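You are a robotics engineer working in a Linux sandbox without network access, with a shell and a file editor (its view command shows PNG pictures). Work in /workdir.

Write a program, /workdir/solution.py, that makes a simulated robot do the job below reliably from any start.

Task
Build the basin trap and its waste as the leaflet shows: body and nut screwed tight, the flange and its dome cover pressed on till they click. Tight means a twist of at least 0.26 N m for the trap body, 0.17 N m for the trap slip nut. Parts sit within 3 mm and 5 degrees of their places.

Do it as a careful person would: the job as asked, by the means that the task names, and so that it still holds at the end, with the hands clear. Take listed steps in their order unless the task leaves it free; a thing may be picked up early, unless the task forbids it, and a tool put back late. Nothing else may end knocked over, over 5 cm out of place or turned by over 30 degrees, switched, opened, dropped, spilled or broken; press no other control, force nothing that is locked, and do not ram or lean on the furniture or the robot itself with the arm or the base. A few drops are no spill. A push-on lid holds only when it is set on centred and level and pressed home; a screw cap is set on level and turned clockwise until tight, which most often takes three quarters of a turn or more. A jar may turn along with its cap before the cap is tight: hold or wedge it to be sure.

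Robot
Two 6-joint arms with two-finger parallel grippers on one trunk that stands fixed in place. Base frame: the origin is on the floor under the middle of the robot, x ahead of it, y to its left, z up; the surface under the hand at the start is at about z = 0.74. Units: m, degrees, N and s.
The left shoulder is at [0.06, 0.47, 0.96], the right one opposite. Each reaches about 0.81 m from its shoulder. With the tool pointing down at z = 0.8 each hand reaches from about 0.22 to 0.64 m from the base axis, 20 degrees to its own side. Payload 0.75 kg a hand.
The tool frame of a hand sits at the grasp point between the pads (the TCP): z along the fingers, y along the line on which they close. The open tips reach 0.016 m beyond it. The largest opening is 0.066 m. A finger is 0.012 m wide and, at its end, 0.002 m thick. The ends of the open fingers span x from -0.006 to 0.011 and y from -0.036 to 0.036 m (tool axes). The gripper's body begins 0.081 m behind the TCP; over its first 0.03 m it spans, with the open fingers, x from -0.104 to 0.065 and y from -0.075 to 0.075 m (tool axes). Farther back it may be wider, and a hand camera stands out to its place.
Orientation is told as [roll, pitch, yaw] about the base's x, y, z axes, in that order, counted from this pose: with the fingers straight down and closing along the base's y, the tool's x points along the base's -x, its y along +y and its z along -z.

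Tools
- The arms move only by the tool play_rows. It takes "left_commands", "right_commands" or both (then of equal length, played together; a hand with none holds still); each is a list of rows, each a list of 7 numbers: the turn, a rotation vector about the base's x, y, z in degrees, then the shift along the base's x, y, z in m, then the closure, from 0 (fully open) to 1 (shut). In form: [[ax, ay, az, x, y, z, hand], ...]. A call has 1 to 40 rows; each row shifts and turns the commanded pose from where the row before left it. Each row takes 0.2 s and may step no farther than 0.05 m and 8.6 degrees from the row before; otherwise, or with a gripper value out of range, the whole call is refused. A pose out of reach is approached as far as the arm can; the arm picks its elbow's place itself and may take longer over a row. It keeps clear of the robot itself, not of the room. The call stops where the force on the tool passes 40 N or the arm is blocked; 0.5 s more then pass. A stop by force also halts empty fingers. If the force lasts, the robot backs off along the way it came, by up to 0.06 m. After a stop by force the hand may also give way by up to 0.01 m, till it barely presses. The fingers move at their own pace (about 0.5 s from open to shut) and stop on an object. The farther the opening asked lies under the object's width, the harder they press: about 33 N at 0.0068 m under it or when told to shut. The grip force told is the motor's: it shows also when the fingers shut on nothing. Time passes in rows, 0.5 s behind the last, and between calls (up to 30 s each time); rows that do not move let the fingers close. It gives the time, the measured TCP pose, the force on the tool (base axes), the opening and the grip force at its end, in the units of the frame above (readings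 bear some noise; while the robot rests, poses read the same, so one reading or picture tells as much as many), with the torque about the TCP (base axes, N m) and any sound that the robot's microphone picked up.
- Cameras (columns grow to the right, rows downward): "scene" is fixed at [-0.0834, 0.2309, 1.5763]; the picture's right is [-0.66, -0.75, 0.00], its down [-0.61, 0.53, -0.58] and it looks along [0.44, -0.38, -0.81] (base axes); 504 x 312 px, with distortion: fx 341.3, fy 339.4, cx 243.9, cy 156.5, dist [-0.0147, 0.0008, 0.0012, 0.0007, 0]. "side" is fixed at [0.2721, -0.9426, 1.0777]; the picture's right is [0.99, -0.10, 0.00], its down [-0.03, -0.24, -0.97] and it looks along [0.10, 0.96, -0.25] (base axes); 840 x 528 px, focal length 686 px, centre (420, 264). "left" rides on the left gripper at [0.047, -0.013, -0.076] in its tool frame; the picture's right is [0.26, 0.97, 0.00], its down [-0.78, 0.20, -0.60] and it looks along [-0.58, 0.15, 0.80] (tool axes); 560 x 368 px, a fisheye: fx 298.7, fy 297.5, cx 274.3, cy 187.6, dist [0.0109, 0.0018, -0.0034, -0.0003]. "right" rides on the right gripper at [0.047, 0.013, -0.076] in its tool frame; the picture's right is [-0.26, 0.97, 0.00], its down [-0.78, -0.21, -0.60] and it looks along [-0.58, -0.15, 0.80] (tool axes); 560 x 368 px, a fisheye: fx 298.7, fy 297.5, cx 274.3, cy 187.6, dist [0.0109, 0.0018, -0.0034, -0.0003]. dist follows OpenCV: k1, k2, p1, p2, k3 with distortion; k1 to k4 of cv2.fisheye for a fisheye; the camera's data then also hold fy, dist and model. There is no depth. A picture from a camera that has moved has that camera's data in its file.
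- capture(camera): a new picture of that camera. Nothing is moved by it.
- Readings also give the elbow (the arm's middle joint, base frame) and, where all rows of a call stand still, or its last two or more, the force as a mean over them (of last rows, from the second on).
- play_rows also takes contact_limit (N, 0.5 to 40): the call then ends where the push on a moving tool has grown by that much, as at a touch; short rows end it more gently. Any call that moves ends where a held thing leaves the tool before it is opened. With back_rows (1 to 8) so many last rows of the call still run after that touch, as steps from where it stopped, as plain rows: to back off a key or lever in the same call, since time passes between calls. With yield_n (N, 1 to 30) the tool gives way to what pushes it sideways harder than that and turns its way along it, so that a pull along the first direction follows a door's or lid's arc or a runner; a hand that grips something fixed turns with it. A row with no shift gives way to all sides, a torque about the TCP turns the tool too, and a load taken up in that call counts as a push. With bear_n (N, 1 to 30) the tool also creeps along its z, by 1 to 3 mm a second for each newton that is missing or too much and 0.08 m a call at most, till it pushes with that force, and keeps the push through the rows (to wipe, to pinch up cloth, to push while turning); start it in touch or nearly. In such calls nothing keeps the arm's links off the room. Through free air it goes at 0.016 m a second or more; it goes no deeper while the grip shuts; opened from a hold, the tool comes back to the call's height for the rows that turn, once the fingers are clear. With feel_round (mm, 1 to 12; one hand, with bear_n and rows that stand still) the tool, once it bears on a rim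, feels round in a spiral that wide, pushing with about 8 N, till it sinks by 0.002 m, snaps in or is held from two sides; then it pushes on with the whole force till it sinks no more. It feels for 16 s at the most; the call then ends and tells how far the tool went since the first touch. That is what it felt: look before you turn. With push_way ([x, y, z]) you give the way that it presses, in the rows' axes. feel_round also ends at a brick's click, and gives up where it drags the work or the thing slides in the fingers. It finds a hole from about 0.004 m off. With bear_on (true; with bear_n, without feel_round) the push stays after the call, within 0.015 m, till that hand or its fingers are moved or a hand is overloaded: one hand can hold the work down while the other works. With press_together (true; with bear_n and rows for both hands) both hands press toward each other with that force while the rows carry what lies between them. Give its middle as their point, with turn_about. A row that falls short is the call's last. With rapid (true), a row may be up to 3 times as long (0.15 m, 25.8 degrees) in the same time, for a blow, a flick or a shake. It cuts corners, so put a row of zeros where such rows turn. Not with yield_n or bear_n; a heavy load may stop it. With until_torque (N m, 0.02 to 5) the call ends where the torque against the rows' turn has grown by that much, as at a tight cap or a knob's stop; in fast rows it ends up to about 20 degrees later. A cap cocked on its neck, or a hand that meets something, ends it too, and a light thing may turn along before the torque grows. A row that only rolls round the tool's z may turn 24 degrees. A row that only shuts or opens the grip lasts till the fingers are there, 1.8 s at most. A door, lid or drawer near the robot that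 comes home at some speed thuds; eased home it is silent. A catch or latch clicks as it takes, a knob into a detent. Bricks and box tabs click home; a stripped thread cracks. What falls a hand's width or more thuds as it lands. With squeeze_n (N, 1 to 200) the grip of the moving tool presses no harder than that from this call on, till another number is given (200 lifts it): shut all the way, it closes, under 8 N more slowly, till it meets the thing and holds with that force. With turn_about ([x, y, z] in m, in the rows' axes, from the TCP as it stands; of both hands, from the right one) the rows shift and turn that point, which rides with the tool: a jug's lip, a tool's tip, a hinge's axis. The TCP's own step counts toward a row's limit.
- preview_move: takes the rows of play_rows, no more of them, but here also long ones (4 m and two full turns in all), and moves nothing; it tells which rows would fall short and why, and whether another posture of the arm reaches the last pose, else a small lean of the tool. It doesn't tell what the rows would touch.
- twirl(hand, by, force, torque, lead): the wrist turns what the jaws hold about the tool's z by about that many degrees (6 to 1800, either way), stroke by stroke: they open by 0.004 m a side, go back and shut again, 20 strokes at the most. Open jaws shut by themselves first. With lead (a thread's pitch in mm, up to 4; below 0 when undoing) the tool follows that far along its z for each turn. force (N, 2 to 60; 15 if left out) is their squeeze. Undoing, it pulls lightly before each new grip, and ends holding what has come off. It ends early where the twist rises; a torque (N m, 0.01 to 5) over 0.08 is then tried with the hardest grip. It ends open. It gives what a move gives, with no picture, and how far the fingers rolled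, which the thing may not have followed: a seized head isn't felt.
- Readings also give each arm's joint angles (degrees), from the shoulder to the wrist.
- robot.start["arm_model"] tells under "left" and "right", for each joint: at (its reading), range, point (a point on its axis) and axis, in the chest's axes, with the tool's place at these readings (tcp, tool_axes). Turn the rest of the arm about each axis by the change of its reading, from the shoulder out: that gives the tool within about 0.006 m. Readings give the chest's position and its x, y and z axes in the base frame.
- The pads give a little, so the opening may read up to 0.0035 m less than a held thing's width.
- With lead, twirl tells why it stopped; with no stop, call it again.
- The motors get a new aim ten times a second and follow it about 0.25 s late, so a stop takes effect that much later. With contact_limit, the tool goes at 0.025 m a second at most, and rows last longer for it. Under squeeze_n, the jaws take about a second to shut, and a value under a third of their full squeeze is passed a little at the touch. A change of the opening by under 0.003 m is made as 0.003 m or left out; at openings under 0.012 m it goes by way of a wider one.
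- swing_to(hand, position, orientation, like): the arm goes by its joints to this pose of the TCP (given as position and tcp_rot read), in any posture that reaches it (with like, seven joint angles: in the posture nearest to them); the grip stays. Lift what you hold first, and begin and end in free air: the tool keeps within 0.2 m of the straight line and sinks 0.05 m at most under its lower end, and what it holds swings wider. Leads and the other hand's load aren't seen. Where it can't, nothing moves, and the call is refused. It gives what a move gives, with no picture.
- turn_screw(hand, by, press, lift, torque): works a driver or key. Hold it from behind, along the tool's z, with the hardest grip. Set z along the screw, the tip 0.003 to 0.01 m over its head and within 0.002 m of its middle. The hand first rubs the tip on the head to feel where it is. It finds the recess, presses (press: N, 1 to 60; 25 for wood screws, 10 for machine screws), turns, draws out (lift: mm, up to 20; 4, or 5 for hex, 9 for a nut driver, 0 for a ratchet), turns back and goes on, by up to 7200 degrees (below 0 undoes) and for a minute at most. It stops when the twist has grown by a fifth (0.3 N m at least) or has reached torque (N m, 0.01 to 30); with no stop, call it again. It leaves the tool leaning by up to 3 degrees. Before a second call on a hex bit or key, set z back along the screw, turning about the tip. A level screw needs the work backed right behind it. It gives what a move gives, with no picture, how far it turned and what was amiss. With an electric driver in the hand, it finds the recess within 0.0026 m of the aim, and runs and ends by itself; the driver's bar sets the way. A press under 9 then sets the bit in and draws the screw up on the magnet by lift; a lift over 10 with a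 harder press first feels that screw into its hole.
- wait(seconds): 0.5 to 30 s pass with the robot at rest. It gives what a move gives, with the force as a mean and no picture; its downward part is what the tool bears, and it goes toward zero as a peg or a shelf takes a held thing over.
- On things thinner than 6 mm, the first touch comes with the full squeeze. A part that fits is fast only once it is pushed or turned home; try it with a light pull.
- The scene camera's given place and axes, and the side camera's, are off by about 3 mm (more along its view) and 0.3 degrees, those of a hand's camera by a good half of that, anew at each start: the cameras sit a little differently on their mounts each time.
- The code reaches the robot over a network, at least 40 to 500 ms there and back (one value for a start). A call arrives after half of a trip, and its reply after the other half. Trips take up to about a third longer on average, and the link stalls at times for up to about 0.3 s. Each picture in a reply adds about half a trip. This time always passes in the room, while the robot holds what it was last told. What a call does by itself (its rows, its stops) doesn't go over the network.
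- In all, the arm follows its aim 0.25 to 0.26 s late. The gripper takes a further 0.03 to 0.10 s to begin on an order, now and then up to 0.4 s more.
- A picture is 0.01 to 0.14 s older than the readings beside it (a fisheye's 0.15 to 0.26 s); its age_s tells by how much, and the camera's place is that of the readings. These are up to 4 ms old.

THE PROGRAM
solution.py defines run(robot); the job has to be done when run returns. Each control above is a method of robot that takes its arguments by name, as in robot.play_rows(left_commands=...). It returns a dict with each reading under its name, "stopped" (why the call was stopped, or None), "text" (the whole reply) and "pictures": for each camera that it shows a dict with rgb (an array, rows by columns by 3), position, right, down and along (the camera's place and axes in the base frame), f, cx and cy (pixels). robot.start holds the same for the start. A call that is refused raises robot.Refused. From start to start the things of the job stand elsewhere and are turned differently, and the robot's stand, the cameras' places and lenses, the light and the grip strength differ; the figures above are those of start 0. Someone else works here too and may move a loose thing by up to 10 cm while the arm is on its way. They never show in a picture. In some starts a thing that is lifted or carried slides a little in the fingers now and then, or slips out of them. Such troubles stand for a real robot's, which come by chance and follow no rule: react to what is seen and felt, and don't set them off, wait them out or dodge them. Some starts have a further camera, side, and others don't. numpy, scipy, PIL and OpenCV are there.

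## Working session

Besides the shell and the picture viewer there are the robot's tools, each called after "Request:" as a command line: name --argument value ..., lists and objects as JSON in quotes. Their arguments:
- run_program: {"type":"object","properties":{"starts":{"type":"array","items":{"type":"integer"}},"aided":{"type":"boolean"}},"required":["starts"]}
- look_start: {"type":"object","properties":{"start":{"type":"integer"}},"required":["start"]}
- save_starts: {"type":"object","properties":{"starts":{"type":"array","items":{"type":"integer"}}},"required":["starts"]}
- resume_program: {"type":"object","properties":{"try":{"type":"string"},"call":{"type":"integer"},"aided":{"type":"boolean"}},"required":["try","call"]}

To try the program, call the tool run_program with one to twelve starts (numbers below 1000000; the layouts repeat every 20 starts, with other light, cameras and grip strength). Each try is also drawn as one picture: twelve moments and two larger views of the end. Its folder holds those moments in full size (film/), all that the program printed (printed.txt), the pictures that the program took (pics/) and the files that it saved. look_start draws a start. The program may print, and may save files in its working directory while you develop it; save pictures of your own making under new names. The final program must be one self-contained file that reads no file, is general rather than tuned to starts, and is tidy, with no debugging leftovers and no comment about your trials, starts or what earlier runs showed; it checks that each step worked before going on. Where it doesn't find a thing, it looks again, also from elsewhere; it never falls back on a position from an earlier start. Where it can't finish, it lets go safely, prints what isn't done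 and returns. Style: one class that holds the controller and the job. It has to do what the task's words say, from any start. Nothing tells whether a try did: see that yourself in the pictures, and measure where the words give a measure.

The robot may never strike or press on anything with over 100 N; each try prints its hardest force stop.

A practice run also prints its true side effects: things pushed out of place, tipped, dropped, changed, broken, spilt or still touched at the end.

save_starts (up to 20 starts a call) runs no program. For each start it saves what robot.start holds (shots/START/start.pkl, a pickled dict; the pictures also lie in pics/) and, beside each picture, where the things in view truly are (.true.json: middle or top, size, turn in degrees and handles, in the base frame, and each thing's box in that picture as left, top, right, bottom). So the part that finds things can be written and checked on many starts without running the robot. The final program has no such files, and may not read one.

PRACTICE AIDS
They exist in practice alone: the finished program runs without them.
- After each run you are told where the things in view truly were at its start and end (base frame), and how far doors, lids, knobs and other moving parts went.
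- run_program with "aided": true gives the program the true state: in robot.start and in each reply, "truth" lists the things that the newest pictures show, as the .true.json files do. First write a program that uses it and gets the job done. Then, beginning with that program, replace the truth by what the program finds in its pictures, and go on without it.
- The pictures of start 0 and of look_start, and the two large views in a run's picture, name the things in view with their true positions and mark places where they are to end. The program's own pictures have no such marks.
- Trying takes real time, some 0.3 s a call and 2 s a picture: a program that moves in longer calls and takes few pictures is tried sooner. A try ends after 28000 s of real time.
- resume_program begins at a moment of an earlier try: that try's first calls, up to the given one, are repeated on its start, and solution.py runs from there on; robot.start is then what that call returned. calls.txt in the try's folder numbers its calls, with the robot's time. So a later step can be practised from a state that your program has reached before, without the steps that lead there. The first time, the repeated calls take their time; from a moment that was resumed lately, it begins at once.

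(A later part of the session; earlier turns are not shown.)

```bash
cd /workdir && cat dev/harness.py dev/lib.py dev/sub.py dev/calls.py; cat src/a_geometry.py
```

```text
# ================================================================== dev harness (never in the final file)
import pickle, time, base64, zlib, traceback
np.set_printoptions(precision=2, suppress=True, linewidth=220)
KEYS = {'bowl': 'bowl', 'seal': 'seal', 'pipe': 'pipe', 'washer': 'washer', 'slip ring': 'ring', 'basket': 'basket', 'body': 'body',
        'nut': 'nut', 'flange': 'flange', 'dome': 'dome', 'teal work board': 'board', 'leaflet': 'leaflet'}
LOG = []
TRUTH = {}
def note_truth(r):
    for t in r.get('truth') or []:
        for k, n in KEYS.items():
            if k in t['name'] and (n != 'leaflet') == ('leaflet' not in t['name']): TRUTH[n] = t
class Spy:
    def __init__(s, robot, n=0):
        s._r = robot; s.start = robot.start; s.n = n; note_truth(robot.start)
        LOG.append(('start', {}, robot.start, n))
    def __getattr__(s, name):
        f = getattr(s._r, name)
        if name == 'Refused': return f
        def call(**kw):
            r = f(**kw); s.n += 1; note_truth(r)
            LOG.append((name, kw, {k: v for k, v in r.items() if k != 'text' or name not in ('capture',)}, s.n))
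            if name != 'capture':
                snd = [l for l in r.get('text', '').split('\n') if any(w in l.lower() for w in ('sound', 'click', 'thud', 'heard', 'crack'))]
                if snd: print('   [%d] SOUND' % s.n, snd)
            return r
        return call
def board_frame():
    b = TRUTH['board']; return pose([*b['centre'][:2], 0.748], turn(Z * (b['yaw'] + 90)))
def true_at(n): return carry(inverse(board_frame()), TRUTH[n]['centre'])
def tell(*names):
    for n in names:
        t = TRUTH.get(n)
        if t: print('     truth', n, true_at(n) * 1e3, 'yaw', t['yaw'], 'tilt', t['tilt'], 'z', (np.array(t['foot_top_z']) - .748) * 1e3)
SHOTS = []
def keep(shot, tag=''):
    shot.tag = tag; shot.truth = dict(TRUTH); SHOTS.append(shot); return shot
def dump():
    out = []
    for s in SHOTS:
        d = dict(vars(s)); d['image'] = np.clip(s.image + .5, 0, 255).astype(np.uint8); d['rgb'] = getattr(s, 'rgb', None)
        out.append({k: v for k, v in d.items() if k not in ('slopes', 'edges')})
    pickle.dump(out, open('shots.pkl', 'wb'))
    pickle.dump(LOG, open('log.pkl', 'wb'))
def checkpoint(b, name):
    pickle.dump((b.robot.n, {k: v for k, v in vars(b).items() if k not in ('robot', 'reply')}, dict(TRUTH)), open('ck_%s.pkl' % name, 'wb'))
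    print('checkpoint', name, 'call', b.robot.n)
def builder(robot, cls=None):
    cls = cls or TrapBuilder
    if CHECKPOINT is None: return cls(Spy(robot))
    n, state, truth = pickle.loads(zlib.decompress(base64.b85decode(CHECKPOINT)))
    TRUTH.update(truth); b = cls.__new__(cls); vars(b).update(state); b.robot = Spy(robot, n)
    if 'left_position' in robot.start: b.read(robot.start)
    return b
def run(robot):
    t = time.process_time()
    try: experiment(robot)
    except Exception: print(traceback.format_exc()[-2500:]); print('.' * 1200); print(traceback.format_exc()[-200:])
    dump(); print('cpu', round(time.process_time() - t, 1), 'calls', len(LOG), 'pictures', sum(l[0] == 'capture' for l in LOG))
"""exec-able: loads src + helpers for offline work"""
import glob,sys,pickle,time
exec(''.join(open(f).read() for f in sorted(glob.glob('/workdir/src/*.py'))))
sys.path.insert(0,'/workdir/dev'); from cam0 import sheet
np.set_printoptions(precision=2,suppress=True,linewidth=220)
def rundir(n,s=None): return sorted(glob.glob('/workdir/runs/%03d_start%s'%(n,'*' if s is None else s)))[0]
def load_shots(n,s=None):
    out=[]
    for d in pickle.load(open(rundir(n,s)+'/shots.pkl','rb')):
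        sh=SimpleNamespace(**d); sh.image=sh.image.astype(np.float32); out.append(sh)
    return out
def bgr(shot): return np.ascontiguousarray(np.clip(shot.image[...,::-1],0,255).astype(np.uint8))
def save(ims,cols,name='a'): cv2.imwrite('/workdir/v/%s.png'%name,sheet(ims,cols))
def text(im,t,at=(3,14),col=(0,255,255),s=.45): cv2.putText(im,str(t),at,0,s,(0,0,0),3); cv2.putText(im,str(t),at,0,s,col,1); return im
def overlay(s,parts,centre=None,w=160,size=400,col=(0,0,255),gamma=1,others=()):
    c=project(s,centre if centre is not None else carry(parts[0].pose,Z*SHAPES[parts[0].name][0].tubes[:,3].max()/2)); k=size/w
    im=cv2.resize(cv2.getRectSubPix(bgr(s),(w,w),tuple(map(float,np.clip(c,-500,1000)))),(size,size),interpolation=cv2.INTER_CUBIC); eye=s.camera[:3,3]
    im=(255*(im/255.)**gamma).astype(np.uint8)
    for p in parts:
        pts,_=edges_of(p,eye,4*np.linalg.norm(eye-p.pose[:3,3])/300); pts=pts[~hidden(pts,eye,[*parts,*others])]
        for u in (project(s,pts)-c)*k+(size-1)/2:
            if abs(u).max()<2000: cv2.circle(im,(int(u[0]*8),int(u[1]*8)),7,col if p.name!='washer' else (255,255,0),-1,cv2.LINE_AA,3)
    return im[::-1,::-1].copy()
def P(name,T): return new_part(name,T)
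def truth_pose(truth,n):
    b=truth['board']; B=inverse(pose([*b['centre'][:2],.748],turn(Z*(b['yaw']+90)))); t=truth[n]
    c=carry(B,t['centre']); R=turn(Z*(t['yaw']-b['yaw']-90))
    return pose(c-R@[0.013*(n=='body'),0,t['size'][2]/2],R)
def survey_of(l): return load_shots(28+(l>=10),20+l)
def state_of(l): return pickle.load(open(rundir(28+(l>=10),20+l)+'/ck_cal.pkl','rb'))
def centre_of(truth,n):
    b=truth['board']; return carry(inverse(pose([*b['centre'][:2],.748],turn(Z*(b['yaw']+90)))),truth[n]['centre'])
def sub(f,*pairs):
    f='/workdir/'+f; s=open(f).read()
    for a,b in pairs:
        assert s.count(a)==1,(f,a,s.count(a)); s=s.replace(a,b)
    open(f,'w').write(s)
def cut(f,a,b,new):
    f='/workdir/'+f; s=open(f).read(); i=s.index(a); j=s.index(b,i) if b else len(s); open(f,'w').write(s[:i]+new+s[j:])
exec(open('/workdir/dev/lib.py').read())
n,s,a,b=map(int,sys.argv[1:5]); L=pickle.load(open(rundir(n,s)+'/log.pkl','rb'))
for name,kw,r,k in L:
    if a<=k<=b and name=='play_rows':
        h='left' if 'left_commands' in kw else 'right'; R=np.array(kw[h+'_commands'])
        print(k,h[0],len(R),'cmd',R[:,3:6].sum(0)*1e3,R[:,:3].sum(0),'pos',np.array(r[h+'_position'])*1e3,'F',r[h+'_ft_force'],'T',r[h+'_torque'],'gap %.1f'%(r[h+'_finger_gap']*1e3),(r['stopped'] or '')[:20])
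        if len(sys.argv)>5 and k==b: print(R[:,3:6]*1e3, r[h+'_joint angles'], r['text'][:600])
"""Builds the basin trap and its waste in the order of the leaflet.

Lengths are in metres and angles in degrees unless a comment says otherwise.
Poses are 4 x 4 matrices, told from the middle of the work board's top. Each arm is calibrated against the outline of the work
board, and each part is located by fitting its shape to the hand cameras' pictures.
"""
from itertools import product
from types import SimpleNamespace

import cv2
import numpy as np
from scipy.linalg import block_diag
from scipy.spatial import cKDTree
from scipy.spatial.transform import Rotation

MM = 0.001
X, Y, Z = np.eye(3)
HANDS = ("left", "right")


# ------------------------------------------------------------------ poses

def unit(v):
    return v / (np.linalg.norm(v, axis=-1, keepdims=True) + 1e-12)


def turn(vector):
    """Rotation matrix of a rotation vector."""
    return cv2.Rodrigues(np.radians(np.array(vector, float)))[0]


def turn_of(matrix):
    """Rotation vector of a rotation matrix."""
    return np.degrees(Rotation.from_matrix(matrix[:3, :3]).as_rotvec())


def turn_onto(a, b):
    """The smallest rotation that takes direction a to direction b."""
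    axis = np.cross(a, b)
    return turn(unit(axis if axis.any() else np.cross(a, [0.6, 0.8, 0.0])) * angle(a, b))


def angle(a, b):
    return float(np.degrees(np.arccos(np.clip(unit(a) @ unit(b), -1, 1))))


def bearing(v):
    return float(np.degrees(np.arctan2(v[1], v[0])))


def wrap(degrees):
    return (degrees + 180) % 360 - 180


def pose(position=(0, 0, 0), rotation=np.eye(3)):
    matrix = np.eye(4)
    matrix[:3, :3], matrix[:3, 3] = rotation, position
    return matrix


def inverse(matrix):
    return pose(-matrix[:3, 3] @ matrix[:3, :3], matrix[:3, :3].T)


def carry(matrix, points):
    """Points of a frame, told in the frame's parent."""
    return np.asarray(points) @ matrix[:3, :3].T + matrix[:3, 3]


def shifted(matrix, shift):
    return pose(matrix[:3, 3] + shift, matrix[:3, :3])


def turned(matrix, rotation, centre):
    return pose(centre + rotation @ (matrix[:3, 3] - centre), rotation @ matrix[:3, :3])


def nudged(matrix, step):
    """The pose moved by six numbers: a shift, then a turn about its origin."""
    return pose(matrix[:3, 3] + step[:3], turn(step[3:]) @ matrix[:3, :3])


def step_between(a, b):
    return np.r_[b[:3, 3] - a[:3, 3], turn_of(b[:3, :3] @ a[:3, :3].T)]


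def slopes(function, x, steps):
    """Value and numeric Jacobian of a function."""
    value = function(x)
    return value, np.stack([(function(x + d) - value) / d.sum() for d in np.diag(steps)], -1)


# ------------------------------------------------------------------ arm kinematics

SHOULDER = {"left": np.array([0.06, 0.47, 0.96]), "right": np.array([0.06, -0.47, 0.96])}
MIRROR = {"left": -1, "right": 1}
UPPER_ARM, FOREARM, HAND_LENGTH = np.array([0.06, 0.0, 0.3]), 0.3, 0.1997
JOINT_LOW = np.array([-175, -104, 20, -172, -102, -172])
JOINT_HIGH = np.array([175, 68, 175, 172, 123, 172])
STIFFNESS = np.array([170, 255, 400, 58, 123, 15])  # N m per radian
FINGERS_DOWN = np.diag([-1.0, 1.0, -1.0])
WRIST_TO_TOOL = np.array([[0.0, 0, 1], [0, 1, 0], [-1, 0, 0]])


def forearm_axes(hand, q):
    return turn(Z * MIRROR[hand] * q[0]) @ turn(Y * (q[1] + q[2] - 90))


def elbow_at(hand, q):
    return SHOULDER[hand] + turn(Z * MIRROR[hand] * q[0]) @ turn(Y * q[1]) @ UPPER_ARM


def forward(hand, q):
    """Tool pose at the joint angles q."""
    side, forearm = MIRROR[hand], forearm_axes(hand, q)
    wrist = forearm @ turn(X * side * q[3]) @ turn(Y * q[4]) @ turn(X * side * q[5])
    position = elbow_at(hand, q) + forearm[:, 0] * FOREARM + wrist[:, 0] * HAND_LENGTH
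    return pose(position, wrist @ WRIST_TO_TOOL)


def backward(hand, tool, near):
    """Joint angles for a tool pose, with the wrist nearest to that of near; None if too far."""
    side, upper = MIRROR[hand], np.linalg.norm(UPPER_ARM)
    wrist = tool[:3, 3] - tool[:3, 2] * HAND_LENGTH - SHOULDER[hand]
    span = np.linalg.norm(wrist)
    if not 0.1 < span < upper + FOREARM:
        return None
    raised = np.arccos((upper**2 + span**2 - FOREARM**2) / (2 * upper * span))
    bent = np.arccos((span**2 - upper**2 - FOREARM**2) / (2 * upper * FOREARM))
    crank = np.arctan2(UPPER_ARM[0], UPPER_ARM[2])
    arm = np.degrees([side * np.arctan2(wrist[1], wrist[0]),
                      np.arccos(wrist[2] / span) - raised - crank, bent + crank])
    m = forearm_axes(hand, arm).T @ tool[:3, :3] @ WRIST_TO_TOOL.T
    options = [np.r_[arm, np.degrees([side * np.arctan2(s * m[1, 0], -s * m[2, 0]),
                                      s * np.arccos(np.clip(m[0, 0], -1, 1)),
                                      side * np.arctan2(s * m[0, 1], s * m[0, 2])])]
               for s in (1, -1)]
    return min(options, key=lambda q: np.abs(q - near)[3:5].sum())


def tool_axes(heading, lean=0.0, roll=0.0):
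    """Fingers down, leaning out toward a heading, rolled anticlockwise as seen from above."""
    return turn(Z * heading) @ turn(-Y * lean) @ turn(Z * roll) @ FINGERS_DOWN


def jacobian(hand, q):
    """How the tool shifts and turns for one degree of each joint."""
    tool = forward(hand, q)
    return slopes(lambda at: step_between(tool, forward(hand, at)), q, [0.01] * 6)[1]


def sharpened(hand, q, tool):
    """Joint readings, made to agree with the finer reading of the tool's pose."""
    weights = np.array([2000] * 3 + [2.5] * 3)
    slope = jacobian(hand, q) * weights[:, None]
    return q + np.linalg.solve(slope.T @ slope + np.eye(6), slope.T @ (step_between(forward(hand, q), tool) * weights))


def strain_for(hand, q, force):
    """How far the motors must aim past q for the tool to push with a force."""
    return np.degrees(np.degrees(jacobian(hand, q)[:3]).T @ force / STIFFNESS)


def leverage(hand, q):
    """How hard the arm's weight bears on each joint, against a usual working posture."""
    tool = forward(hand, q)
    places = [elbow_at(hand, q), tool[:3, 3] - tool[:3, 2] * HAND_LENGTH, tool[:3, 3]]
    out = (places - SHOULDER[hand]) @ turn(Z * MIRROR[hand] * q[0])[:, 0]
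    return np.array([1, out.sum() / 1.1, (out - out[0]).sum() / 0.6, 1, 1, 1])
```

```bash
cd /workdir && df -h . | tail -1; free -g | head -2; du -sh runs; python dev/calls.py 035 21 459 459 x | cut -c1-900
```

```text
/dev/vda        252G  4.0G   78G   5% /
               total        used        free      shared  buff/cache   available
Mem:               3           0           3           0           0           3
2.4G	runs
459 r 35 cmd [  79.35 -369.6   191.58] [-30.57  39.17 -22.71] pos [ 373.6 -398.1 1138.3] F [0.8, 0.4, -3.6] T [0.08, -0.13, 0.0] gap 53.0 
[[ -6.89  14.93   2.27]
 [  6.4    2.28   8.35]
 [  6.48   1.16   8.42]
 [  6.54   0.02   8.42]
 [  6.59  -1.12   8.34]
 [  6.61  -2.26   8.19]
 [  6.62  -3.41   7.99]
 [  6.61  -4.55   7.74]
 [  6.58  -5.68   7.46]
 [  6.53  -6.81   7.16]
 [  6.45  -7.92   6.84]
 [  6.34  -9.02   6.52]
 [  6.19 -10.11   6.21]
 [  6.01 -11.17   5.91]
 [  5.78 -12.22   5.64]
 [  5.5  -13.24   5.4 ]
 [  5.15 -14.23   5.2 ]
 [  4.74 -15.19   5.03]
 [  4.26 -16.11   4.92]
 [  3.7  -16.98   4.85]
 [  3.06 -17.79   4.83]
 [  2.33 -18.53   4.85]
 [  1.51 -19.2    4.93]
 [  0.6  -19.78   5.05]
 [ -0.4  -20.25   5.21]
 [ -1.49 -20.62   5.4 ]
 [ -2.66 -20.86   5.63]
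 [ -3.9  -20.96   5.88]
 [ -5.2  -20.91   6.14]
 [ -6.55 -20.71   6.42]
 [ -7.93 -20.34   6.69]
 [ -9.33 -19.79   6.97]
 [  0.     0.     0.  ]
 [  0.     0.     0.  ]
 [  3.12   1.77  -7.28]] [8.8, -16.5, 0.0, 94.2, -173.3, -85.9, 175.1] time: 1030.0
left_position: [0.3761, 0.4139, 1.1535]
left_tcp_rot: [0.0, -15.5, -10.3]
left_ft_force: [-0.2, -1.3, 1.3]
left_torque: [0.05, 0.12, 0.02]
left_finger_gap: 0.066
left_grasp_force: 0.1
left_joint angles: [10.0, -15.2, 0.0, 89.6, 0.1, 90.2, -0.3]
left_elbow: [0.0391, 0.4738, 1.265]
right_position: [0.3736, -0.3981, 1.1383]
right_tcp_rot: [5.3, -16.9, 13.3]
right_ft_force: [0.8, 0.4, -3.6]
right_torque: [0.08, -0.13, 0.0]
right_finger_gap: 0.053
right_grasp_force: 0.0
right_joint angles: [8.8, -16.5, 0.0, 94.2, -173.3, -85.9, 175.1]
right_elbow: [0.032, -0.4739, 1.265]
right hand out
```

```bash
cd /workdir && cat src/d_shapes.py src/f_finding.py
```

```text
# ------------------------------------------------------------------ shapes

def lathe(tubes, rims=(), frame=np.eye(4)):
    """A round piece, given in mm: tubes as (bore, radius, foot, top), visible rims as (radius, height)."""
    return SimpleNamespace(tubes=np.array(tubes) * MM, rims=np.reshape(rims, (-1, 2)) * MM, frame=frame)


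# Each part's frame lies in the middle of its foot, with z up as the part is built in.
SHAPES = {
    "bowl": [lathe([(0, 28.2, 0, 4), (21.1, 28.2, 4, 36.5), (21.1, 24.5, 36.5, 50)],
                   [(21.1, 50), (24.6, 49.9), (28.1, 36.5), (27.9, 0.7)])],
    "seal": [lathe([(24.7, 28.6, 0, 4)], [(24.9, 3.8), (28.5, 3.4), (24.8, 0.5), (28.3, 0.4)])],
    "body": [lathe([(24.7, 29.2, 0, 15), (17.6, 25.9, 15, 64), (17.6, 23.3, 64, 67), (17.6, 20.3, 67, 82)],
                   [(17.6, 81.9), (20.5, 81.9), (20, 68.3), (29.1, 15), (29.2, 0.3), (24.7, 0)]),
             lathe([(14.5, 17.9, 18, 39), (15.2, 21.6, 39, 55.5)], [(21.1, 39), (20.4, 55.4), (15.2, 55.6)],
                   pose([0, 0, 0.042], turn(Y * 90)))],
    "pipe": [lathe([(13.7, 16, 0, 105)], [(13.7, 105), (16, 105), (13.7, 0), (16, 0)])],
    "washer": [lathe([(16.2, 19.3, 0, 3.5), (16.2, 20, 3.5, 7)], [(16.1, 7), (20.1, 6.8), (16.2, 0.3), (19, 0.2)])],
    "ring": [lathe([(16.3, 20.3, 0, 3)], [(16.3, 3), (20.3, 2.8), (16.3, 0), (20.3, 0.2)])],
    "nut": [lathe([(21, 25.5, 0, 21), (16.4, 24.4, 21, 24)], [(16.4, 24), (24.2, 24), (25.5, 0), (21, 0)])],
    "flange": [lathe([(16.3, 18.8, 0, 18), (13.7, 20, 18, 43), (15.9, 29.2, 43, 46)],
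                     [(28.4, 45.9), (16, 46), (13.7, 43.2), (29, 43.2), (20.2, 18.3), (18.8, 0), (16.3, 0)])],
    "basket": [lathe([(0, 13, 0, 2), (11.6, 13, 2, 14), (0, 5.8, 2, 38)], [(13, 0.6), (13, 14), (11.6, 14), (5.5, 38.1)])],
    "dome": [lathe([(0, 25.9, 0, 8.3), (0, 20, 8.3, 12), (0, 10, 12, 15)], [(25.9, 8.3), (25.8, 0)])],
    "nest": [lathe([(29.5, 37, 0, 9)], [(29.5, 9), (37, 9), (37, 0)])],
    "stub": [lathe([(0, 22, 0, 10)], [(22, 10), (22, 0)])],
    "peg": [lathe([(0, 12, 0, 18)], [(12, 18), (12, 0)])],
    "long rails": [lathe([(0, 3.5, -32, 32)], frame=pose([0, y, 0.0035], turn(Y * 90))) for y in (-0.0145, 0.0145)],
    "short rails": [lathe([(0, 3.5, -24, 24)], frame=pose([0, y, 0.0035], turn(Y * 90))) for y in (-0.0105, 0.0105)],
}


def circle(count):
    turns = np.linspace(0, 2 * np.pi, count, endpoint=False)
    return np.column_stack([np.cos(turns), np.sin(turns), 0 * turns])


def pieces(parts):
    """Each round piece of some parts, with its pose."""
    return [(piece, part.pose @ piece.frame) for part in parts for piece in part.pieces]


def edges_of(part, eye, spacing):
    """Points on a part's rims and on the sides of its walls as seen from an eye, and their ways along."""
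    points, ways = [], []
    for piece, frame in pieces([part]):
        own_points, own_ways = [], []
        for radius, height in piece.rims:
            spokes = circle(int(6.3 * radius / spacing) + 4)
            own_points.append(spokes * radius + Z * height)
            own_ways.append(np.cross(Z, spokes))
        toward = carry(inverse(frame), eye) * [1, 1, 0]
        for _, radius, foot, top in piece.tubes:
            share = min(radius / np.linalg.norm(toward), 1)
            heights = np.arange(foot + spacing / 2, top - spacing / 2, spacing / np.sqrt(1.05 - share**2))
            for side in (-1, 1):
                spoke = share * unit(toward) + side * np.sqrt(1 - share**2) * np.cross(Z, unit(toward))
                own_points.append(spoke * radius + np.outer(heights, Z))
                own_ways.append(np.outer(heights * 0 + 1, Z))
        points.append(carry(frame, np.vstack(own_points)))
        ways.append(np.vstack(own_ways) @ frame[:3, :3].T)
    return np.vstack(points), np.vstack(ways)


def hidden(points, eye, parts, skin=0.7 * MM):
    """Which points these parts hide from an eye."""
    result = np.zeros(len(points), bool)
    for piece, frame in pieces(parts):
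        start = carry(inverse(frame), points)
        way = carry(inverse(frame), eye) - start + 1e-9
        bore, radius, foot, top = piece.tubes.T[..., None]
        ends = np.clip(np.sort([(foot + skin / 2 - start[:, 2]) / way[:, 2],
                                (top - skin / 2 - start[:, 2]) / way[:, 2]], 0), 0, 1)
        nearest = np.clip(-np.sum(start[:, :2] * way[:, :2], 1) / np.sum(way[:, :2]**2, 1), *ends)
        off = np.linalg.norm(start[:, :2] + np.array([*ends, nearest])[..., None] * way[:, :2], axis=-1)
        result |= ((ends[1] > ends[0]) & (off[2] < radius - skin) & (off.max(0) > bore + skin)).any(0)
    return result


def distance_to(points, parts):
    """Signed distance of points from the nearest of some parts, their bores counted as filled."""
    result = np.full(len(points), 1.0)
    for piece, frame in pieces(parts):
        local = carry(inverse(frame), points)
        _, radius, foot, top = piece.tubes.T[..., None]
        out = np.hypot(local[:, 0], local[:, 1]) - radius
        over = np.maximum(foot - local[:, 2], local[:, 2] - top)
        apart = np.hypot(np.maximum(out, 0), np.maximum(over, 0)) + np.minimum(np.maximum(out, over), 0)
        result = np.minimum(result, apart.min(0))
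    return result


def solid(points, part):
    """Which points, told in a part's own frame, lie in its walls."""
    result = np.zeros(len(points), bool)
    for piece in part.pieces:
        x, y, z = carry(inverse(piece.frame), points).T
        bore, radius, foot, top = piece.tubes.T[..., None]
        result |= ((np.hypot(x, y) > bore) & (np.hypot(x, y) < radius) & (z > foot) & (z < top)).any(0)
    return result


def new_part(name, place=np.eye(4), shape=None):
    """A part's record: its pose, its round pieces and points all over its outside."""
    shape = shape or SHAPES[name]
    skin = [carry(piece.frame, circle(16) * radius + Z * height)
            for piece in shape for _, radius, foot, top in piece.tubes
            for height in np.linspace(foot, top, int((top - foot) / 0.02) + 2)]
    return SimpleNamespace(name=name, pose=place, pieces=shape, skin=np.vstack(skin),
                           height=shape[0].tubes[:, 3].max())


def joined(parts):
    """Several parts taken as one, in the frame of the first."""
    first = parts[0]
    return new_part(first.name, first.pose, [
        SimpleNamespace(tubes=piece.tubes, rims=piece.rims, frame=inverse(first.pose) @ frame)
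        for piece, frame in pieces(parts)])


def move_along(parts, place):
    """Give the first of some parts a new pose, and take the others with it."""
    change = place @ inverse(parts[0].pose)
    for part in parts:
        part.pose = change @ part.pose


def middle_of(part):
    return carry(part.pose, Z * part.height / 2)


def floor_under(points):
    """Height of the board or table under points."""
    return np.where(beyond_board(points) < 0.006, 0.0, -0.008)


def off_leaflet(points, leaflet):
    """Signed distance of points from the leaflet and its stand; the frame lies at its foot."""
    x, y, z = carry(inverse(leaflet), points).T
    return np.max([0.5 * (z + 0.008) - 0.866 * x, abs(y) - 0.215, z - 0.26], 0)


def off_platform(points):
    """Signed distance of points in the robot's frame from the slab that bears its arms."""
    return np.maximum(points[:, 0] - 0.215, points[:, 2] - 0.835)


# ------------------------------------------------------------------ the gripper

# Cuts through a finger, in mm: z, from x, to x, and how far its inner and outer faces lie outside the gap.
FINGER = np.array([(16, -3, 10, 0, 2), (0, -8, 12, 1, 11), (-20, -17, 16, 2.5, 22), (-35, -23, 19, 3.5, 27),
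                   (-45, -27, 25, 4, 29), (-52, -27, 26, 4.5, 29), (-72, -21, 17, 5, 28)]) * MM
# Its rail, motor, wrist and two cameras, as boxes between two corners.
HOUSING = np.array([[(-26, -77, -98), (18, 77, -72)], [(-42, -22, -135), (12, 22, -84)],
                    [(-42, -28, -215), (25, 28, -135)], [(-118, -32, -139), (-58, 32, -95)],
                    [(16, -24, -92), (65, 24, -70)]]) * MM


def finger_cuts(gap, side):
    """Corners of the cuts through one finger."""
    return np.stack([np.column_stack([FINGER[:, x], side * (gap / 2 + FINGER[:, y]), FINGER[:, 0]])
                     for x, y in ((1, 3), (2, 3), (2, 4), (1, 4))], 1)


def finger_mask(shot, tool, gap):
    """The pixels of a shot that a hand's fingers cover."""
    mask = np.zeros(shot.image.shape[:2], np.uint8)
    for side in (-1, 1):
        cuts = finger_cuts(gap, side)
        cuts = np.linspace(cuts, np.roll(cuts, 1, 1), 6).swapaxes(0, 1).reshape(len(cuts), -1, 3)
        pixels = project(shot, carry(tool, cuts)).astype(np.int32)
        for pair in zip(pixels, pixels[1:]):
            cv2.fillConvexPoly(mask, cv2.convexHull(np.vstack(pair)), 1)
    return mask


def hand_cloud():
    """Points all over the shut hand, and for each the side to which it goes as the hand opens."""
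    points, sides = [], []
    for side in (-1, 1):
        cuts = finger_cuts(0, side)
        cuts = np.linspace(cuts, np.roll(cuts, 1, 1), 3, endpoint=False)
        points.append(np.linspace(cuts[:, :-1], cuts[:, 1:], 3, endpoint=False).reshape(-1, 3))
        sides += [side] * len(points[-1])
    for low, high in HOUSING:
        grid = np.stack(np.meshgrid(*[np.linspace(a, b, int((b - a) / 0.025) + 2) for a, b in zip(low, high)]), -1)
        points.append(grid[((grid == low) | (grid == high)).any(-1)])
        sides += [0] * len(points[-1])
    return np.vstack(points), np.outer(sides, Y)


HAND_POINTS, HAND_SIDES = hand_cloud()
# Away from the fingertips the hand's shape is known less well, so it keeps more room there.
HAND_MARGIN = np.clip(-0.1 * HAND_POINTS[:, 2], 0, 0.008)


def hand_points(tool, gap):
    return carry(tool, HAND_POINTS + HAND_SIDES * gap / 2)


# ------------------------------------------------------------------ finding things on the table

GREY, BLACK, RED, BLUE, YELLOW, WOOD, CHROME = range(7)
HUES = {"seal": BLACK, "washer": RED, "ring": BLUE, "basket": YELLOW, "flange": CHROME, "dome": CHROME}
# How far a part's axis is tipped when it lies on its side.
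LYING = {"bowl": 90, "body": 94, "pipe": 90, "nut": 90, "flange": 78, "basket": 100}
COMPACT = ("flange", "dome", "basket")
CELL = 0.004
FIELD = np.stack(np.meshgrid(np.arange(-0.28, 0.34, CELL), np.arange(-0.54, 0.54, CELL),
                             np.arange(0.002, 0.116, CELL), indexing="ij"), -1)


def tints(image):
    """Red and blue against green, and brightness, all as logarithms."""
    red, green, blue = np.moveaxis(np.log(image + 8), -1, 0)
    return np.stack([red - green, blue - green, green], -1)


def white_balance(shots):
    """What tints a camera gives to a middle grey, judged by the board and the table."""
    spots = FIELD[::3, ::3, 0]
    colours = np.vstack([sample(shot.image, project(shot, spots)) for shot in shots])
    out = np.vstack([beyond_board(spots)] * len(shots))
    teal = np.median(tints(colours[is_teal(colours) & (out < 0)]), 0)
    wood = np.median(tints(colours[is_wood(colours) & (out > 0.01) & (out < 0.12)]), 0)
    return (teal + wood) / 2 + [0.11, 0.12, 0]


def hues_of(shot):
    """How much each pixel looks like each hue, from 0 to 1."""
    red, blue, light = np.moveaxis(tints(shot.image) - shot.balance, -1, 0)

    def above(value, limit, width):
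        return np.clip(0.5 + (value - limit) / width, 0, 1)

    plain = above(red, -0.2, 0.1) * above(-red, -0.3, 0.1)
    pale = plain * above(blue, -0.17, 0.08) * above(-blue, -0.2, 0.1)
    black = above(-light, 0.55, 0.4) * above(-abs(red), -0.3, 0.1)
    busy = cv2.GaussianBlur(abs(light - cv2.GaussianBlur(light, (0, 0), 3)), (0, 0), 2)
    chrome = above(busy, 0.045, 0.06) * above(red, -0.2, 0.15) * (1 - black)
    return np.stack([pale, black, above(red - abs(blue), 0.3, 0.3), above(blue, 0.2, 0.15), above(-blue, 0.7, 0.3),
                     plain * above(-blue, 0.17, 0.08), chrome], -1).astype(np.float32)


def hues_at(points, shots):
    """The mean hues that the shots show at a table of points."""
    total, count = 0, 0.3
    for shot in shots:
        pixels = project(shot, points).astype(np.float32)
        free = sample(shot.free, pixels)[..., None]
        total, count = total + free * sample(hues_of(shot), pixels), count + free
    return total / count


def find_leaflet(shots):
    """Pose of the middle of the leaflet's foot: paper lies inside its outline, wood before and beside it."""
    slope = np.array([0.5, 0, 0.866])
    rims = [(Y * y, slope, -X) for y in np.linspace(-0.2, 0.2, 9)]
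    rims += [(side * 0.21 * Y + slope * up, -side * Y, side * Y) for side in (-1, 1) for up in (0.01, 0.03, 0.06)]
    paper, bare = (np.array([rim[0] - 0.008 * Z + reach * rim[way] for rim in rims for reach in (0.005, 0.02)])
                   for way in (1, 2))
    rng, best = np.random.default_rng(0), np.array([0.22, 0, 0])
    for scale in (1, 0.3, 0.1):
        tries = best + scale * rng.uniform(-1, 1, (1000, 3)) * [0.07, 0.25, 14]
        poses = [pose([x, y, 0], turn(Z * yaw)) for x, y, yaw in tries]
        grey = hues_at(np.array([carry(place, np.vstack([paper, bare])) for place in poses]), shots)[..., GREY]
        choice = np.argmax(grey[:, :len(paper)].mean(1) - grey[:, len(paper):].mean(1))
        best = tries[choice]
    return poses[choice]


def rested(part, rotation):
    """The pose in which a part so turned rests on the level zero, with its middle over the origin."""
    middle = rotation[:, 2] * part.height / 2
    return pose([-middle[0], -middle[1], -(part.skin @ rotation[2]).min()], rotation)


def stances(part):
    """The poses in which a part may stand, lean on the board's edge or lie."""
    spouted = len(part.pieces) > 1
    yaws = [turn(Z * yaw) for yaw in range(0, 360, 15)]
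    rotations = (yaws if spouted else yaws[:1]) + [turn(X * 180)] * (part.name in ("bowl", "nut", "flange"))
    if part.name in LYING:
        tips = [LYING[part.name], -LYING[part.name]][:1 + spouted]
        rotations += [yaw @ turn(X * tip) for tip in tips for yaw in yaws]
    if part.name in COMPACT:
        rotations += [yaw @ turn(X * 16) for yaw in yaws[::3]]
    poses = [rested(part, rotation) for rotation in rotations]
    return poses + [shifted(poses[0], Z * 0.007)] * int(part.height < 0.01)


def hull_of(shots, leaflet):
    """The hues that all shots agree on in each cell over the table, and where a thing may lie."""
    points = FIELD + Z * floor_under(FIELD)[..., None]
    hull = hues_at(points.reshape(len(points), -1, 3), shots).reshape(*points.shape[:3], -1)**2
    ground = points[:, :, 0]
    top = (hull[:, :, 0, WOOD] > 0.4) | (beyond_board(ground) < 0.02)
    labels = cv2.connectedComponents(cv2.erode(top.astype(np.uint8), np.ones((3, 3))))[1]
    table = labels == np.median(labels[beyond_board(ground) < 0])
    outline = cv2.convexHull(cv2.findNonZero(table.astype(np.uint8)))
    table = cv2.erode(cv2.fillConvexPoly(np.zeros(table.shape, np.uint8), outline, 1), np.ones((9, 9))) > 0
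    views = sum(sample(shot.free, project(shot, ground)) * (np.linalg.norm(ground - shot.camera[:3, 3], axis=-1) < 0.6)
                for shot in shots)
    return hull, table & (views > 1) & (off_leaflet(ground.reshape(-1, 3), leaflet).reshape(table.shape) > 0.01)


def filling(part):
    """Points in a part's walls, and points a little outside it, in its own frame."""
    cloud = np.random.default_rng(0).uniform(part.skin.min(0) - 0.01, part.skin.max(0) + 0.01, (6000, 3))
    depth = distance_to(cloud, [new_part(part.name, shape=part.pieces)])
    return cloud[solid(cloud, part)][:120], cloud[(depth > 0.004) & (depth < 0.009)][:120]


def guess_by_shape(part, filled, vacant):
    """The likeliest poses of a part: its hue fills it there, and ends round it."""
    cells = np.argwhere(vacant & (cv2.dilate(filled[..., 1:8].max(-1), np.ones((7, 7))) > 0.25))
    strides, values, poses = np.array([filled[0].size, filled.shape[2], 1]), filled.ravel(), stances(part)
    scores, fillings = np.zeros((len(poses), len(cells))), filling(part)
    for row, place in zip(scores, poses):
        for points, weight in zip(fillings, (1, -0.6)):
            steps = np.rint((carry(place, points) - FIELD[0, 0, 0] * Z) / CELL).astype(int)
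            steps = steps[(steps[:, 2] >= 0) & (steps[:, 2] < filled.shape[2])]
            row += weight * values.take((cells @ strides[:2])[:, None] + steps @ strides, mode="clip").mean(1)
    found, marks = [], np.array([place[:3, :3] @ [0.5 * (len(part.pieces) > 1), 0, 1] for place in poses])
    spots = FIELD[cells[:, 0], cells[:, 1], 0] * [1, 1, 0]
    while len(found) < 18 and scores.max(initial=0) > 0.06:
        row, cell = np.unravel_index(scores.argmax(), scores.shape)
        found.append(shifted(poses[row], spots[cell] + Z * floor_under(spots[cell])))
        near = np.linalg.norm(spots - spots[cell], axis=1) < (0.035 if part.height > 0.01 else 0.01)
        scores[np.ix_(np.linalg.norm(marks - marks[row], axis=1) < 0.6, near)] = -1
        scores[abs(marks[:, 2] - marks[row, 2]) < 0.5] -= 0.05 * near
    return found


def guess_by_spot(part, filled, vacant):
    """Every stance of a part at each of the spots where its hue is thickest."""
    layer = filled[..., 1:int(part.height / CELL)].mean(-1)
    heap = cv2.GaussianBlur(layer, (0, 0), 2.5) - cv2.GaussianBlur(layer, (0, 0), 8)
    peaks = vacant & (heap == cv2.dilate(heap, np.ones((7, 7))))
    peaks &= heap > 0.3 * heap[peaks].max(initial=0.01)
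    spots = FIELD[:, :, 0][peaks][np.argsort(-heap[peaks])[:4]] * [1, 1, 0]
    return [shifted(place, spot + Z * floor_under(spot)) for spot in spots for place in stances(part)]


def sliding(part, shift, twist):
    """Freedom to slide about on the table and to turn there."""
    round_and_upright = len(part.pieces) == 1 and abs(part.pose[2, 2]) > 0.999
    return play_of(part, [shift, shift, 0], [0, 0, 0 if round_and_upright else twist])


def tumbling(part, shift, tip):
    """Freedom to shift and to tip any way."""
    return play_of(part, [shift] * 3, [tip, tip, tip * (len(part.pieces) > 1)], part.pose[:3, :3])


def stand_level(part):
    """Stand a part that is nearly upright level on the board, table or rails; tell whether it is."""
    if angle(part.pose[:3, 2], Z) > 8:
        return False
    place = turned(part.pose, turn_onto(part.pose[:3, 2], Z), middle_of(part))
    levels = floor_under(place[:3, 3]) + np.array([0, 0.007 * (part.height < 0.01)]) - place[2, 3]
    if abs(levels).min() > 0.004:
        return False
    part.pose = shifted(place, Z * levels[abs(levels).argmin()])
    return True


def nearest_shots(shots, point, count=6):
    """The nearest of the shots that have a point in view."""
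    showing = [shot for shot in shots if sample(shot.free, project(shot, point[None, None])).any()]
    return sorted(showing, key=lambda shot: np.linalg.norm(shot.camera[:3, 3] - point))[:count]


def agreement(part, shots, others):
    """How much better the part's edges lie on seen edges than they would by chance."""
    return seek(part, shots, others, sliding(part, 0.01, 0.01), 8)


def is_seen(part, shots, others):
    """Whether the shots show a part's edges, and its colour if it has one, where it is thought to be."""
    hue, shares = HUES.get(part.name, CHROME), []
    points = carry(part.pose, filling(part)[0])
    for shot in shots * (hue != CHROME):
        pixels = project(shot, points[None])
        shown = (sample(shot.free, pixels)[0] > 0) & ~hidden(points, shot.camera[:3, 3], others)
        shares.extend(sample(hues_of(shot), pixels)[0, shown, hue])
    return agreement(part, shots, others) > 0.05 and (len(shares) < 10 or np.mean(shares) > 0.25)


def find_part(part, shots, hull, vacant, others):
    """Fit a part from its likeliest poses, and return the results as (worth, pose), best first."""
    filled, trials, results = hull[..., HUES.get(part.name, GREY)], [], []
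    for part.pose in (guess_by_spot if part.name in COMPACT else guess_by_shape)(part, filled, vacant):
        near = nearest_shots(shots, middle_of(part))
        trials.append((seek(part, near, others, sliding(part, 10, 14), 16), part.pose, near))
    for _, part.pose, near in sorted(trials, key=lambda trial: -trial[0])[:7]:
        for shift, tip in ((4, 14), (2, 5)):
            seek(part, near, others, tumbling(part, shift, tip), 12)
        polish([(part, tumbling(part, 3, 6))], near, others)
        inside = carry(part.pose, filling(part)[0])
        cells = np.rint((inside - FIELD[0, 0, 0] - np.outer(floor_under(inside), Z)) / CELL).astype(int)
        hue = filled[tuple(np.clip(cells, 0, np.array(filled.shape) - 1).T)].mean()
        results.append((agreement(part, near, others) + 0.1 * hue + 0.01 * part.pose[2, 2], part.pose))
    return sorted(results, key=lambda result: -result[0])
```

```bash
cd /workdir && for d in runs/028_* runs/029_*; do echo $d $(stat -c %y $d/solution.py | cut -c12-19) $(stat -c %y $d/printed.txt | cut -c12-19); done; grep -E "plan|brought" runs/035_start21/printed.txt | cut -c1-170; cat src/b_pictures.py src/c_calibration.py
```

```text
runs/028_start20 06:08:40 06:09:45
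runs/028_start21 06:08:41 06:09:46
runs/028_start22 06:08:41 06:09:45
runs/028_start23 06:09:04 06:10:08
runs/028_start24 06:09:04 06:10:11
runs/028_start25 06:09:26 06:10:28
runs/028_start26 06:09:02 06:10:03
runs/028_start27 06:09:26 06:10:31
runs/028_start28 06:09:05 06:10:10
runs/028_start29 06:08:41 06:09:46
runs/029_start30 06:11:26 06:12:32
runs/029_start31 06:11:48 06:12:49
runs/029_start32 06:11:27 06:12:31
runs/029_start33 06:11:26 06:12:27
runs/029_start34 06:11:02 06:12:07
runs/029_start35 06:11:24 06:12:30
runs/029_start36 06:11:47 06:12:50
runs/029_start37 06:11:01 06:12:02
runs/029_start38 06:11:02 06:12:08
runs/029_start39 06:11:01 06:12:08
[50 128s] plan bowl 24 places -> ('left', 'slant 0', 'lean 0', 'cost 4', [58.0, 43.0, 78.0, -0.0, 60.0, 0.0]) cpu 0.9
[62 164s] brought to [-112.0, 24.0, 0.0] q [58. 44. 72. -1. 65.  1.]
[75 188s] plan seal 24 places -> ('left', 'slant 0', 'lean 0', 'cost 3', [43.0, 33.0, 100.0, -0.0, 48.0, 46.0]) cpu 0.4
[90 216s] brought to [-112.1, 23.3, 51.5] q [55. 42. 70.  0. 69. -2.]
[211 502s] plan body 24 places -> None cpu 0.0
[211 502s] plan body 120 places -> ('right', 'slant 40', 'lean 55', 'cost 9', [26.0, 42.0, 105.0, 106.0, 39.0, -142.0]) cpu 1.2
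[226 549s] brought to [-16.0, -216.0, 0.0] q [ 45.  50.  60. -24. 103. -42.]
[238 572s] plan body 24 places -> ('right', 'slant 0', 'lean 0', 'cost 2', [34.0, 30.0, 91.0, 2.0, 62.0, 4.0]) cpu 0.0
[251 596s] brought to [-111.5, 22.4, 48.5] q [  60.   53.   36.    2.   94. -151.]
[392 897s] plan pipe 24 places -> ('left', 'slant 30', 'lean 30', 'cost 22', [42.0, 61.0, 35.0, 1.0, 55.0, -1.0]) cpu 0.1
[409 931s] brought to [-108.5, 22.8, 67.0] q [57. 13. 94.  2. 43. -1.]
[495 1138s] plan washer 24 places -> ('left', 'slant 0', 'lean 0', 'cost 5', [30.0, 35.0, 96.0, -0.0, 50.0, 2.0]) cpu 1.3
[507 1167s] SETBACK the washer cannot be brought to its place as it is held ['work', 'carry_on', 'build_in', 'build_in', 'mount', 'bring', 'bring']
Setback: the washer cannot be brought to its place as it is held
[510 1178s] brought to [-124.0, -84.0, 0.0] q [63. 66. 32.  2. 86. 95.]


# ------------------------------------------------------------------ pictures

def bulge(lens, theta):
    """The fisheye's stretch at an angle (in radians) from its axis."""
    return np.polyval([*lens.dist[::-1], 1], theta**2)


def project(shot, points):
    """Pixels at which a shot shows the points."""
    seen = (points - shot.camera[:3, 3]) @ shot.camera[:3, :3]
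    off = np.hypot(seen[..., 0], seen[..., 1]) + 1e-12
    theta = np.arctan2(off, seen[..., 2])
    stretch = theta * bulge(shot.lens, np.minimum(theta, 1.4)) / off
    return seen[..., :2] * stretch[..., None] * shot.lens.focus + shot.lens.centre


def rays(lens, pixels):
    """Directions of pixels in the camera's axes."""
    flat = (pixels - lens.centre) / lens.focus
    theta = off = np.linalg.norm(flat, axis=-1, keepdims=True) + 1e-12
    for _ in range(4):
        theta = off / bulge(lens, theta)
    return np.concatenate([flat * np.sin(theta) / off, np.cos(theta)], -1)


def on_level(camera, directions, height=0.0):
    """Where rays of a camera meet a level plane."""
    ways = directions @ camera[:3, :3].T
    return camera[:3, 3] + ways * (height - camera[2, 3]) / np.minimum(ways[..., 2:], -1e-3)


def sample(image, pixels):
    """Values of an image at a table of pixels; zero outside it."""
    return cv2.remap(image, pixels.astype(np.float32), None, cv2.INTER_LINEAR)


def peak(rows):
    """Place and height of the highest value of each row."""
    at = np.clip(rows.argmax(1), 1, rows.shape[1] - 2)
    before, top, after = (rows[np.arange(len(rows)), at + k] for k in (-1, 0, 1))
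    return at + np.clip(0.5 * (before - after) / (before - 2 * top + after - 1e-9), -1, 1), top


def is_teal(image):
    red, green, blue = np.moveaxis(image, -1, 0)
    return (green - red > 0.15 * green + 2) & (green > 35) & (abs(blue - green) < 0.28 * green)


def is_wood(image):
    red, green, blue = np.moveaxis(image, -1, 0)
    return (red > green - 8) & (red - blue > 0.12 * red + 2) & (red > 60)


def board_outline(shot):
    """Rays to the line where the board's teal meets its white rim, and to one pixel outside it."""
    teal = cv2.morphologyEx(is_teal(shot.image).astype(np.uint8), cv2.MORPH_OPEN, np.ones((3, 3)))
    contours = cv2.findContours(teal, cv2.RETR_EXTERNAL, cv2.CHAIN_APPROX_NONE)[0]
    contours = [c[:, 0].astype(float) for c in contours if cv2.contourArea(c) > 400]
    if not contours:
        return np.zeros((2, 0, 3))
    pixels = np.vstack(contours)[::5]
    along = unit(np.vstack([np.roll(c, -6, 0) - np.roll(c, 6, 0) for c in contours]))[::5]
    outward = along[:, ::-1] * [-1, 1]
    reach = np.linalg.norm(on_level(shot.camera, rays(shot.lens, pixels)) - shot.camera[:3, 3], axis=1)
    past_rim = np.outer(shot.lens.focus[0] / reach, [0.012, 0.018, 0.024])
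    beyond = sample(shot.image, pixels[:, None] + past_rim[..., None] * outward[:, None])
    red = sample(shot.image, pixels[:, None] + np.arange(-4, 4.1, 0.5)[:, None] * outward[:, None])[..., 0]
    at, rise = peak(red[:, 2:] - red[:, :-2])
    pixels += (at / 2 - 3.5)[:, None] * outward
    good = (rise > 12) & is_wood(beyond).any(1) & (red.min(1) > 0)
    return rays(shot.lens, np.stack([pixels, pixels + outward])[:, good])


# ------------------------------------------------------------------ calibration

BOARD_HALF, BOARD_CORNER = np.array([0.156, 0.2615]), 0.009

# An arm's errors: six joint zeros, the shift and tilt of its base, the shift and turn of its
# camera, and the pixels by which that camera's blur moves the board's outline.
ERROR_SPREAD = np.r_[3, 0.7, 0.7, 2.5, 2.5, 2.5, 0.04, 0.04, 0.008, 0.4, 0.4, [2 * MM] * 3, [0.3] * 3, 0.4]
JOINT_PLAY = np.full(6, 0.05)


def base_pose(hand, errors):
    return turned(pose(errors[6:9]), turn([*errors[9:11], 0]), SHOULDER[hand] + errors[6:9])


def true_tool(hand, errors, q):
    return base_pose(hand, errors) @ forward(hand, q + errors[:6])


def true_camera(arm, errors, q):
    return true_tool(arm.name, errors, q) @ nudged(arm.mount, errors[11:17])


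def beyond_board(points):
    """Signed distance of points from the board's teal area, seen from above."""
    out = np.abs(points[..., :2]) - BOARD_HALF + BOARD_CORNER
    return np.linalg.norm(np.maximum(out, 0), axis=-1) + np.minimum(out.max(-1), 0) - BOARD_CORNER


def outline_misfit(arm, shot, errors, play):
    """Pixels by which a shot's outline misses the board, and their slopes for the errors."""
    shot.camera = true_camera(arm, errors, shot.q + play)
    shot.tool = true_tool(arm.name, errors, shot.q + play)
    on, outside = on_level(shot.camera, shot.outline)
    pixel = np.maximum(abs(beyond_board(outside) - beyond_board(on)), 0.7 * MM * shot.camera[2, 3] / 0.3)
    miss, by_camera = slopes(lambda step: beyond_board(on_level(nudged(shot.camera, step), shot.outline[0])) / pixel,
                             np.zeros(6), [1e-5] * 3 + [1e-3] * 3)
    by_errors = slopes(lambda e: step_between(shot.camera, true_camera(arm, e, shot.q + play)),
                       errors, ERROR_SPREAD * 1e-3)[1]
    return miss + errors[17], by_camera @ by_errors + np.eye(18)[17]


def calibrate(arm, shots, tolerances):
    """Refine the arm's errors from shots of the board; return the share of the outline that fits."""
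    size = len(ERROR_SPREAD)
    prior = block_diag(arm.knowledge, *[np.diag(JOINT_PLAY**-2.0)] * len(shots))
    change = np.zeros(len(prior))
    for tolerance in tolerances:
        normal, pull, misses = prior.copy(), prior @ change, []
        for index, shot in enumerate(shots):
            own = np.r_[:size, size + 6 * index:size + 6 * index + 6]
            miss, slope = outline_misfit(arm, shot, arm.errors + change[:size], change[own[size:]])
            slope = np.c_[slope, slope[:, :6]]
            weight = 0.3 / tolerance**2 / (1 + (miss / tolerance / 2)**2)**2
            normal[np.ix_(own, own)] += slope.T * weight @ slope
            pull[own] += slope.T * weight @ miss
            misses.extend(miss)
        change -= np.linalg.solve(normal, pull)
    arm.errors = arm.errors + change[:size]
    arm.knowledge = np.linalg.inv(np.linalg.inv(normal)[:size, :size])
    for shot, play in zip(shots, change[size:].reshape(-1, 6)):
        outline_misfit(arm, shot, arm.errors, play)
    return np.sum(np.abs(misses) < 1) / max(len(misses), 100)


def board_middle(shots):
    """Rough middle of the board, from where the shots show teal."""
    grid = np.stack(np.meshgrid(np.arange(0, 0.9, 0.01), np.arange(-0.6, 0.6, 0.01), [0.0]), -1)[:, :, 0]
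    votes = np.zeros(grid.shape[:2], np.float32)
    for shot in shots:
        seen = sample(shot.image, project(shot, grid))
        votes += 1.0 * is_teal(seen) - is_wood(seen)
    fit = cv2.boxFilter(np.sign(votes), -1, tuple(int(200 * half) for half in BOARD_HALF))
    return grid[np.unravel_index(fit.argmax(), fit.shape)]
```

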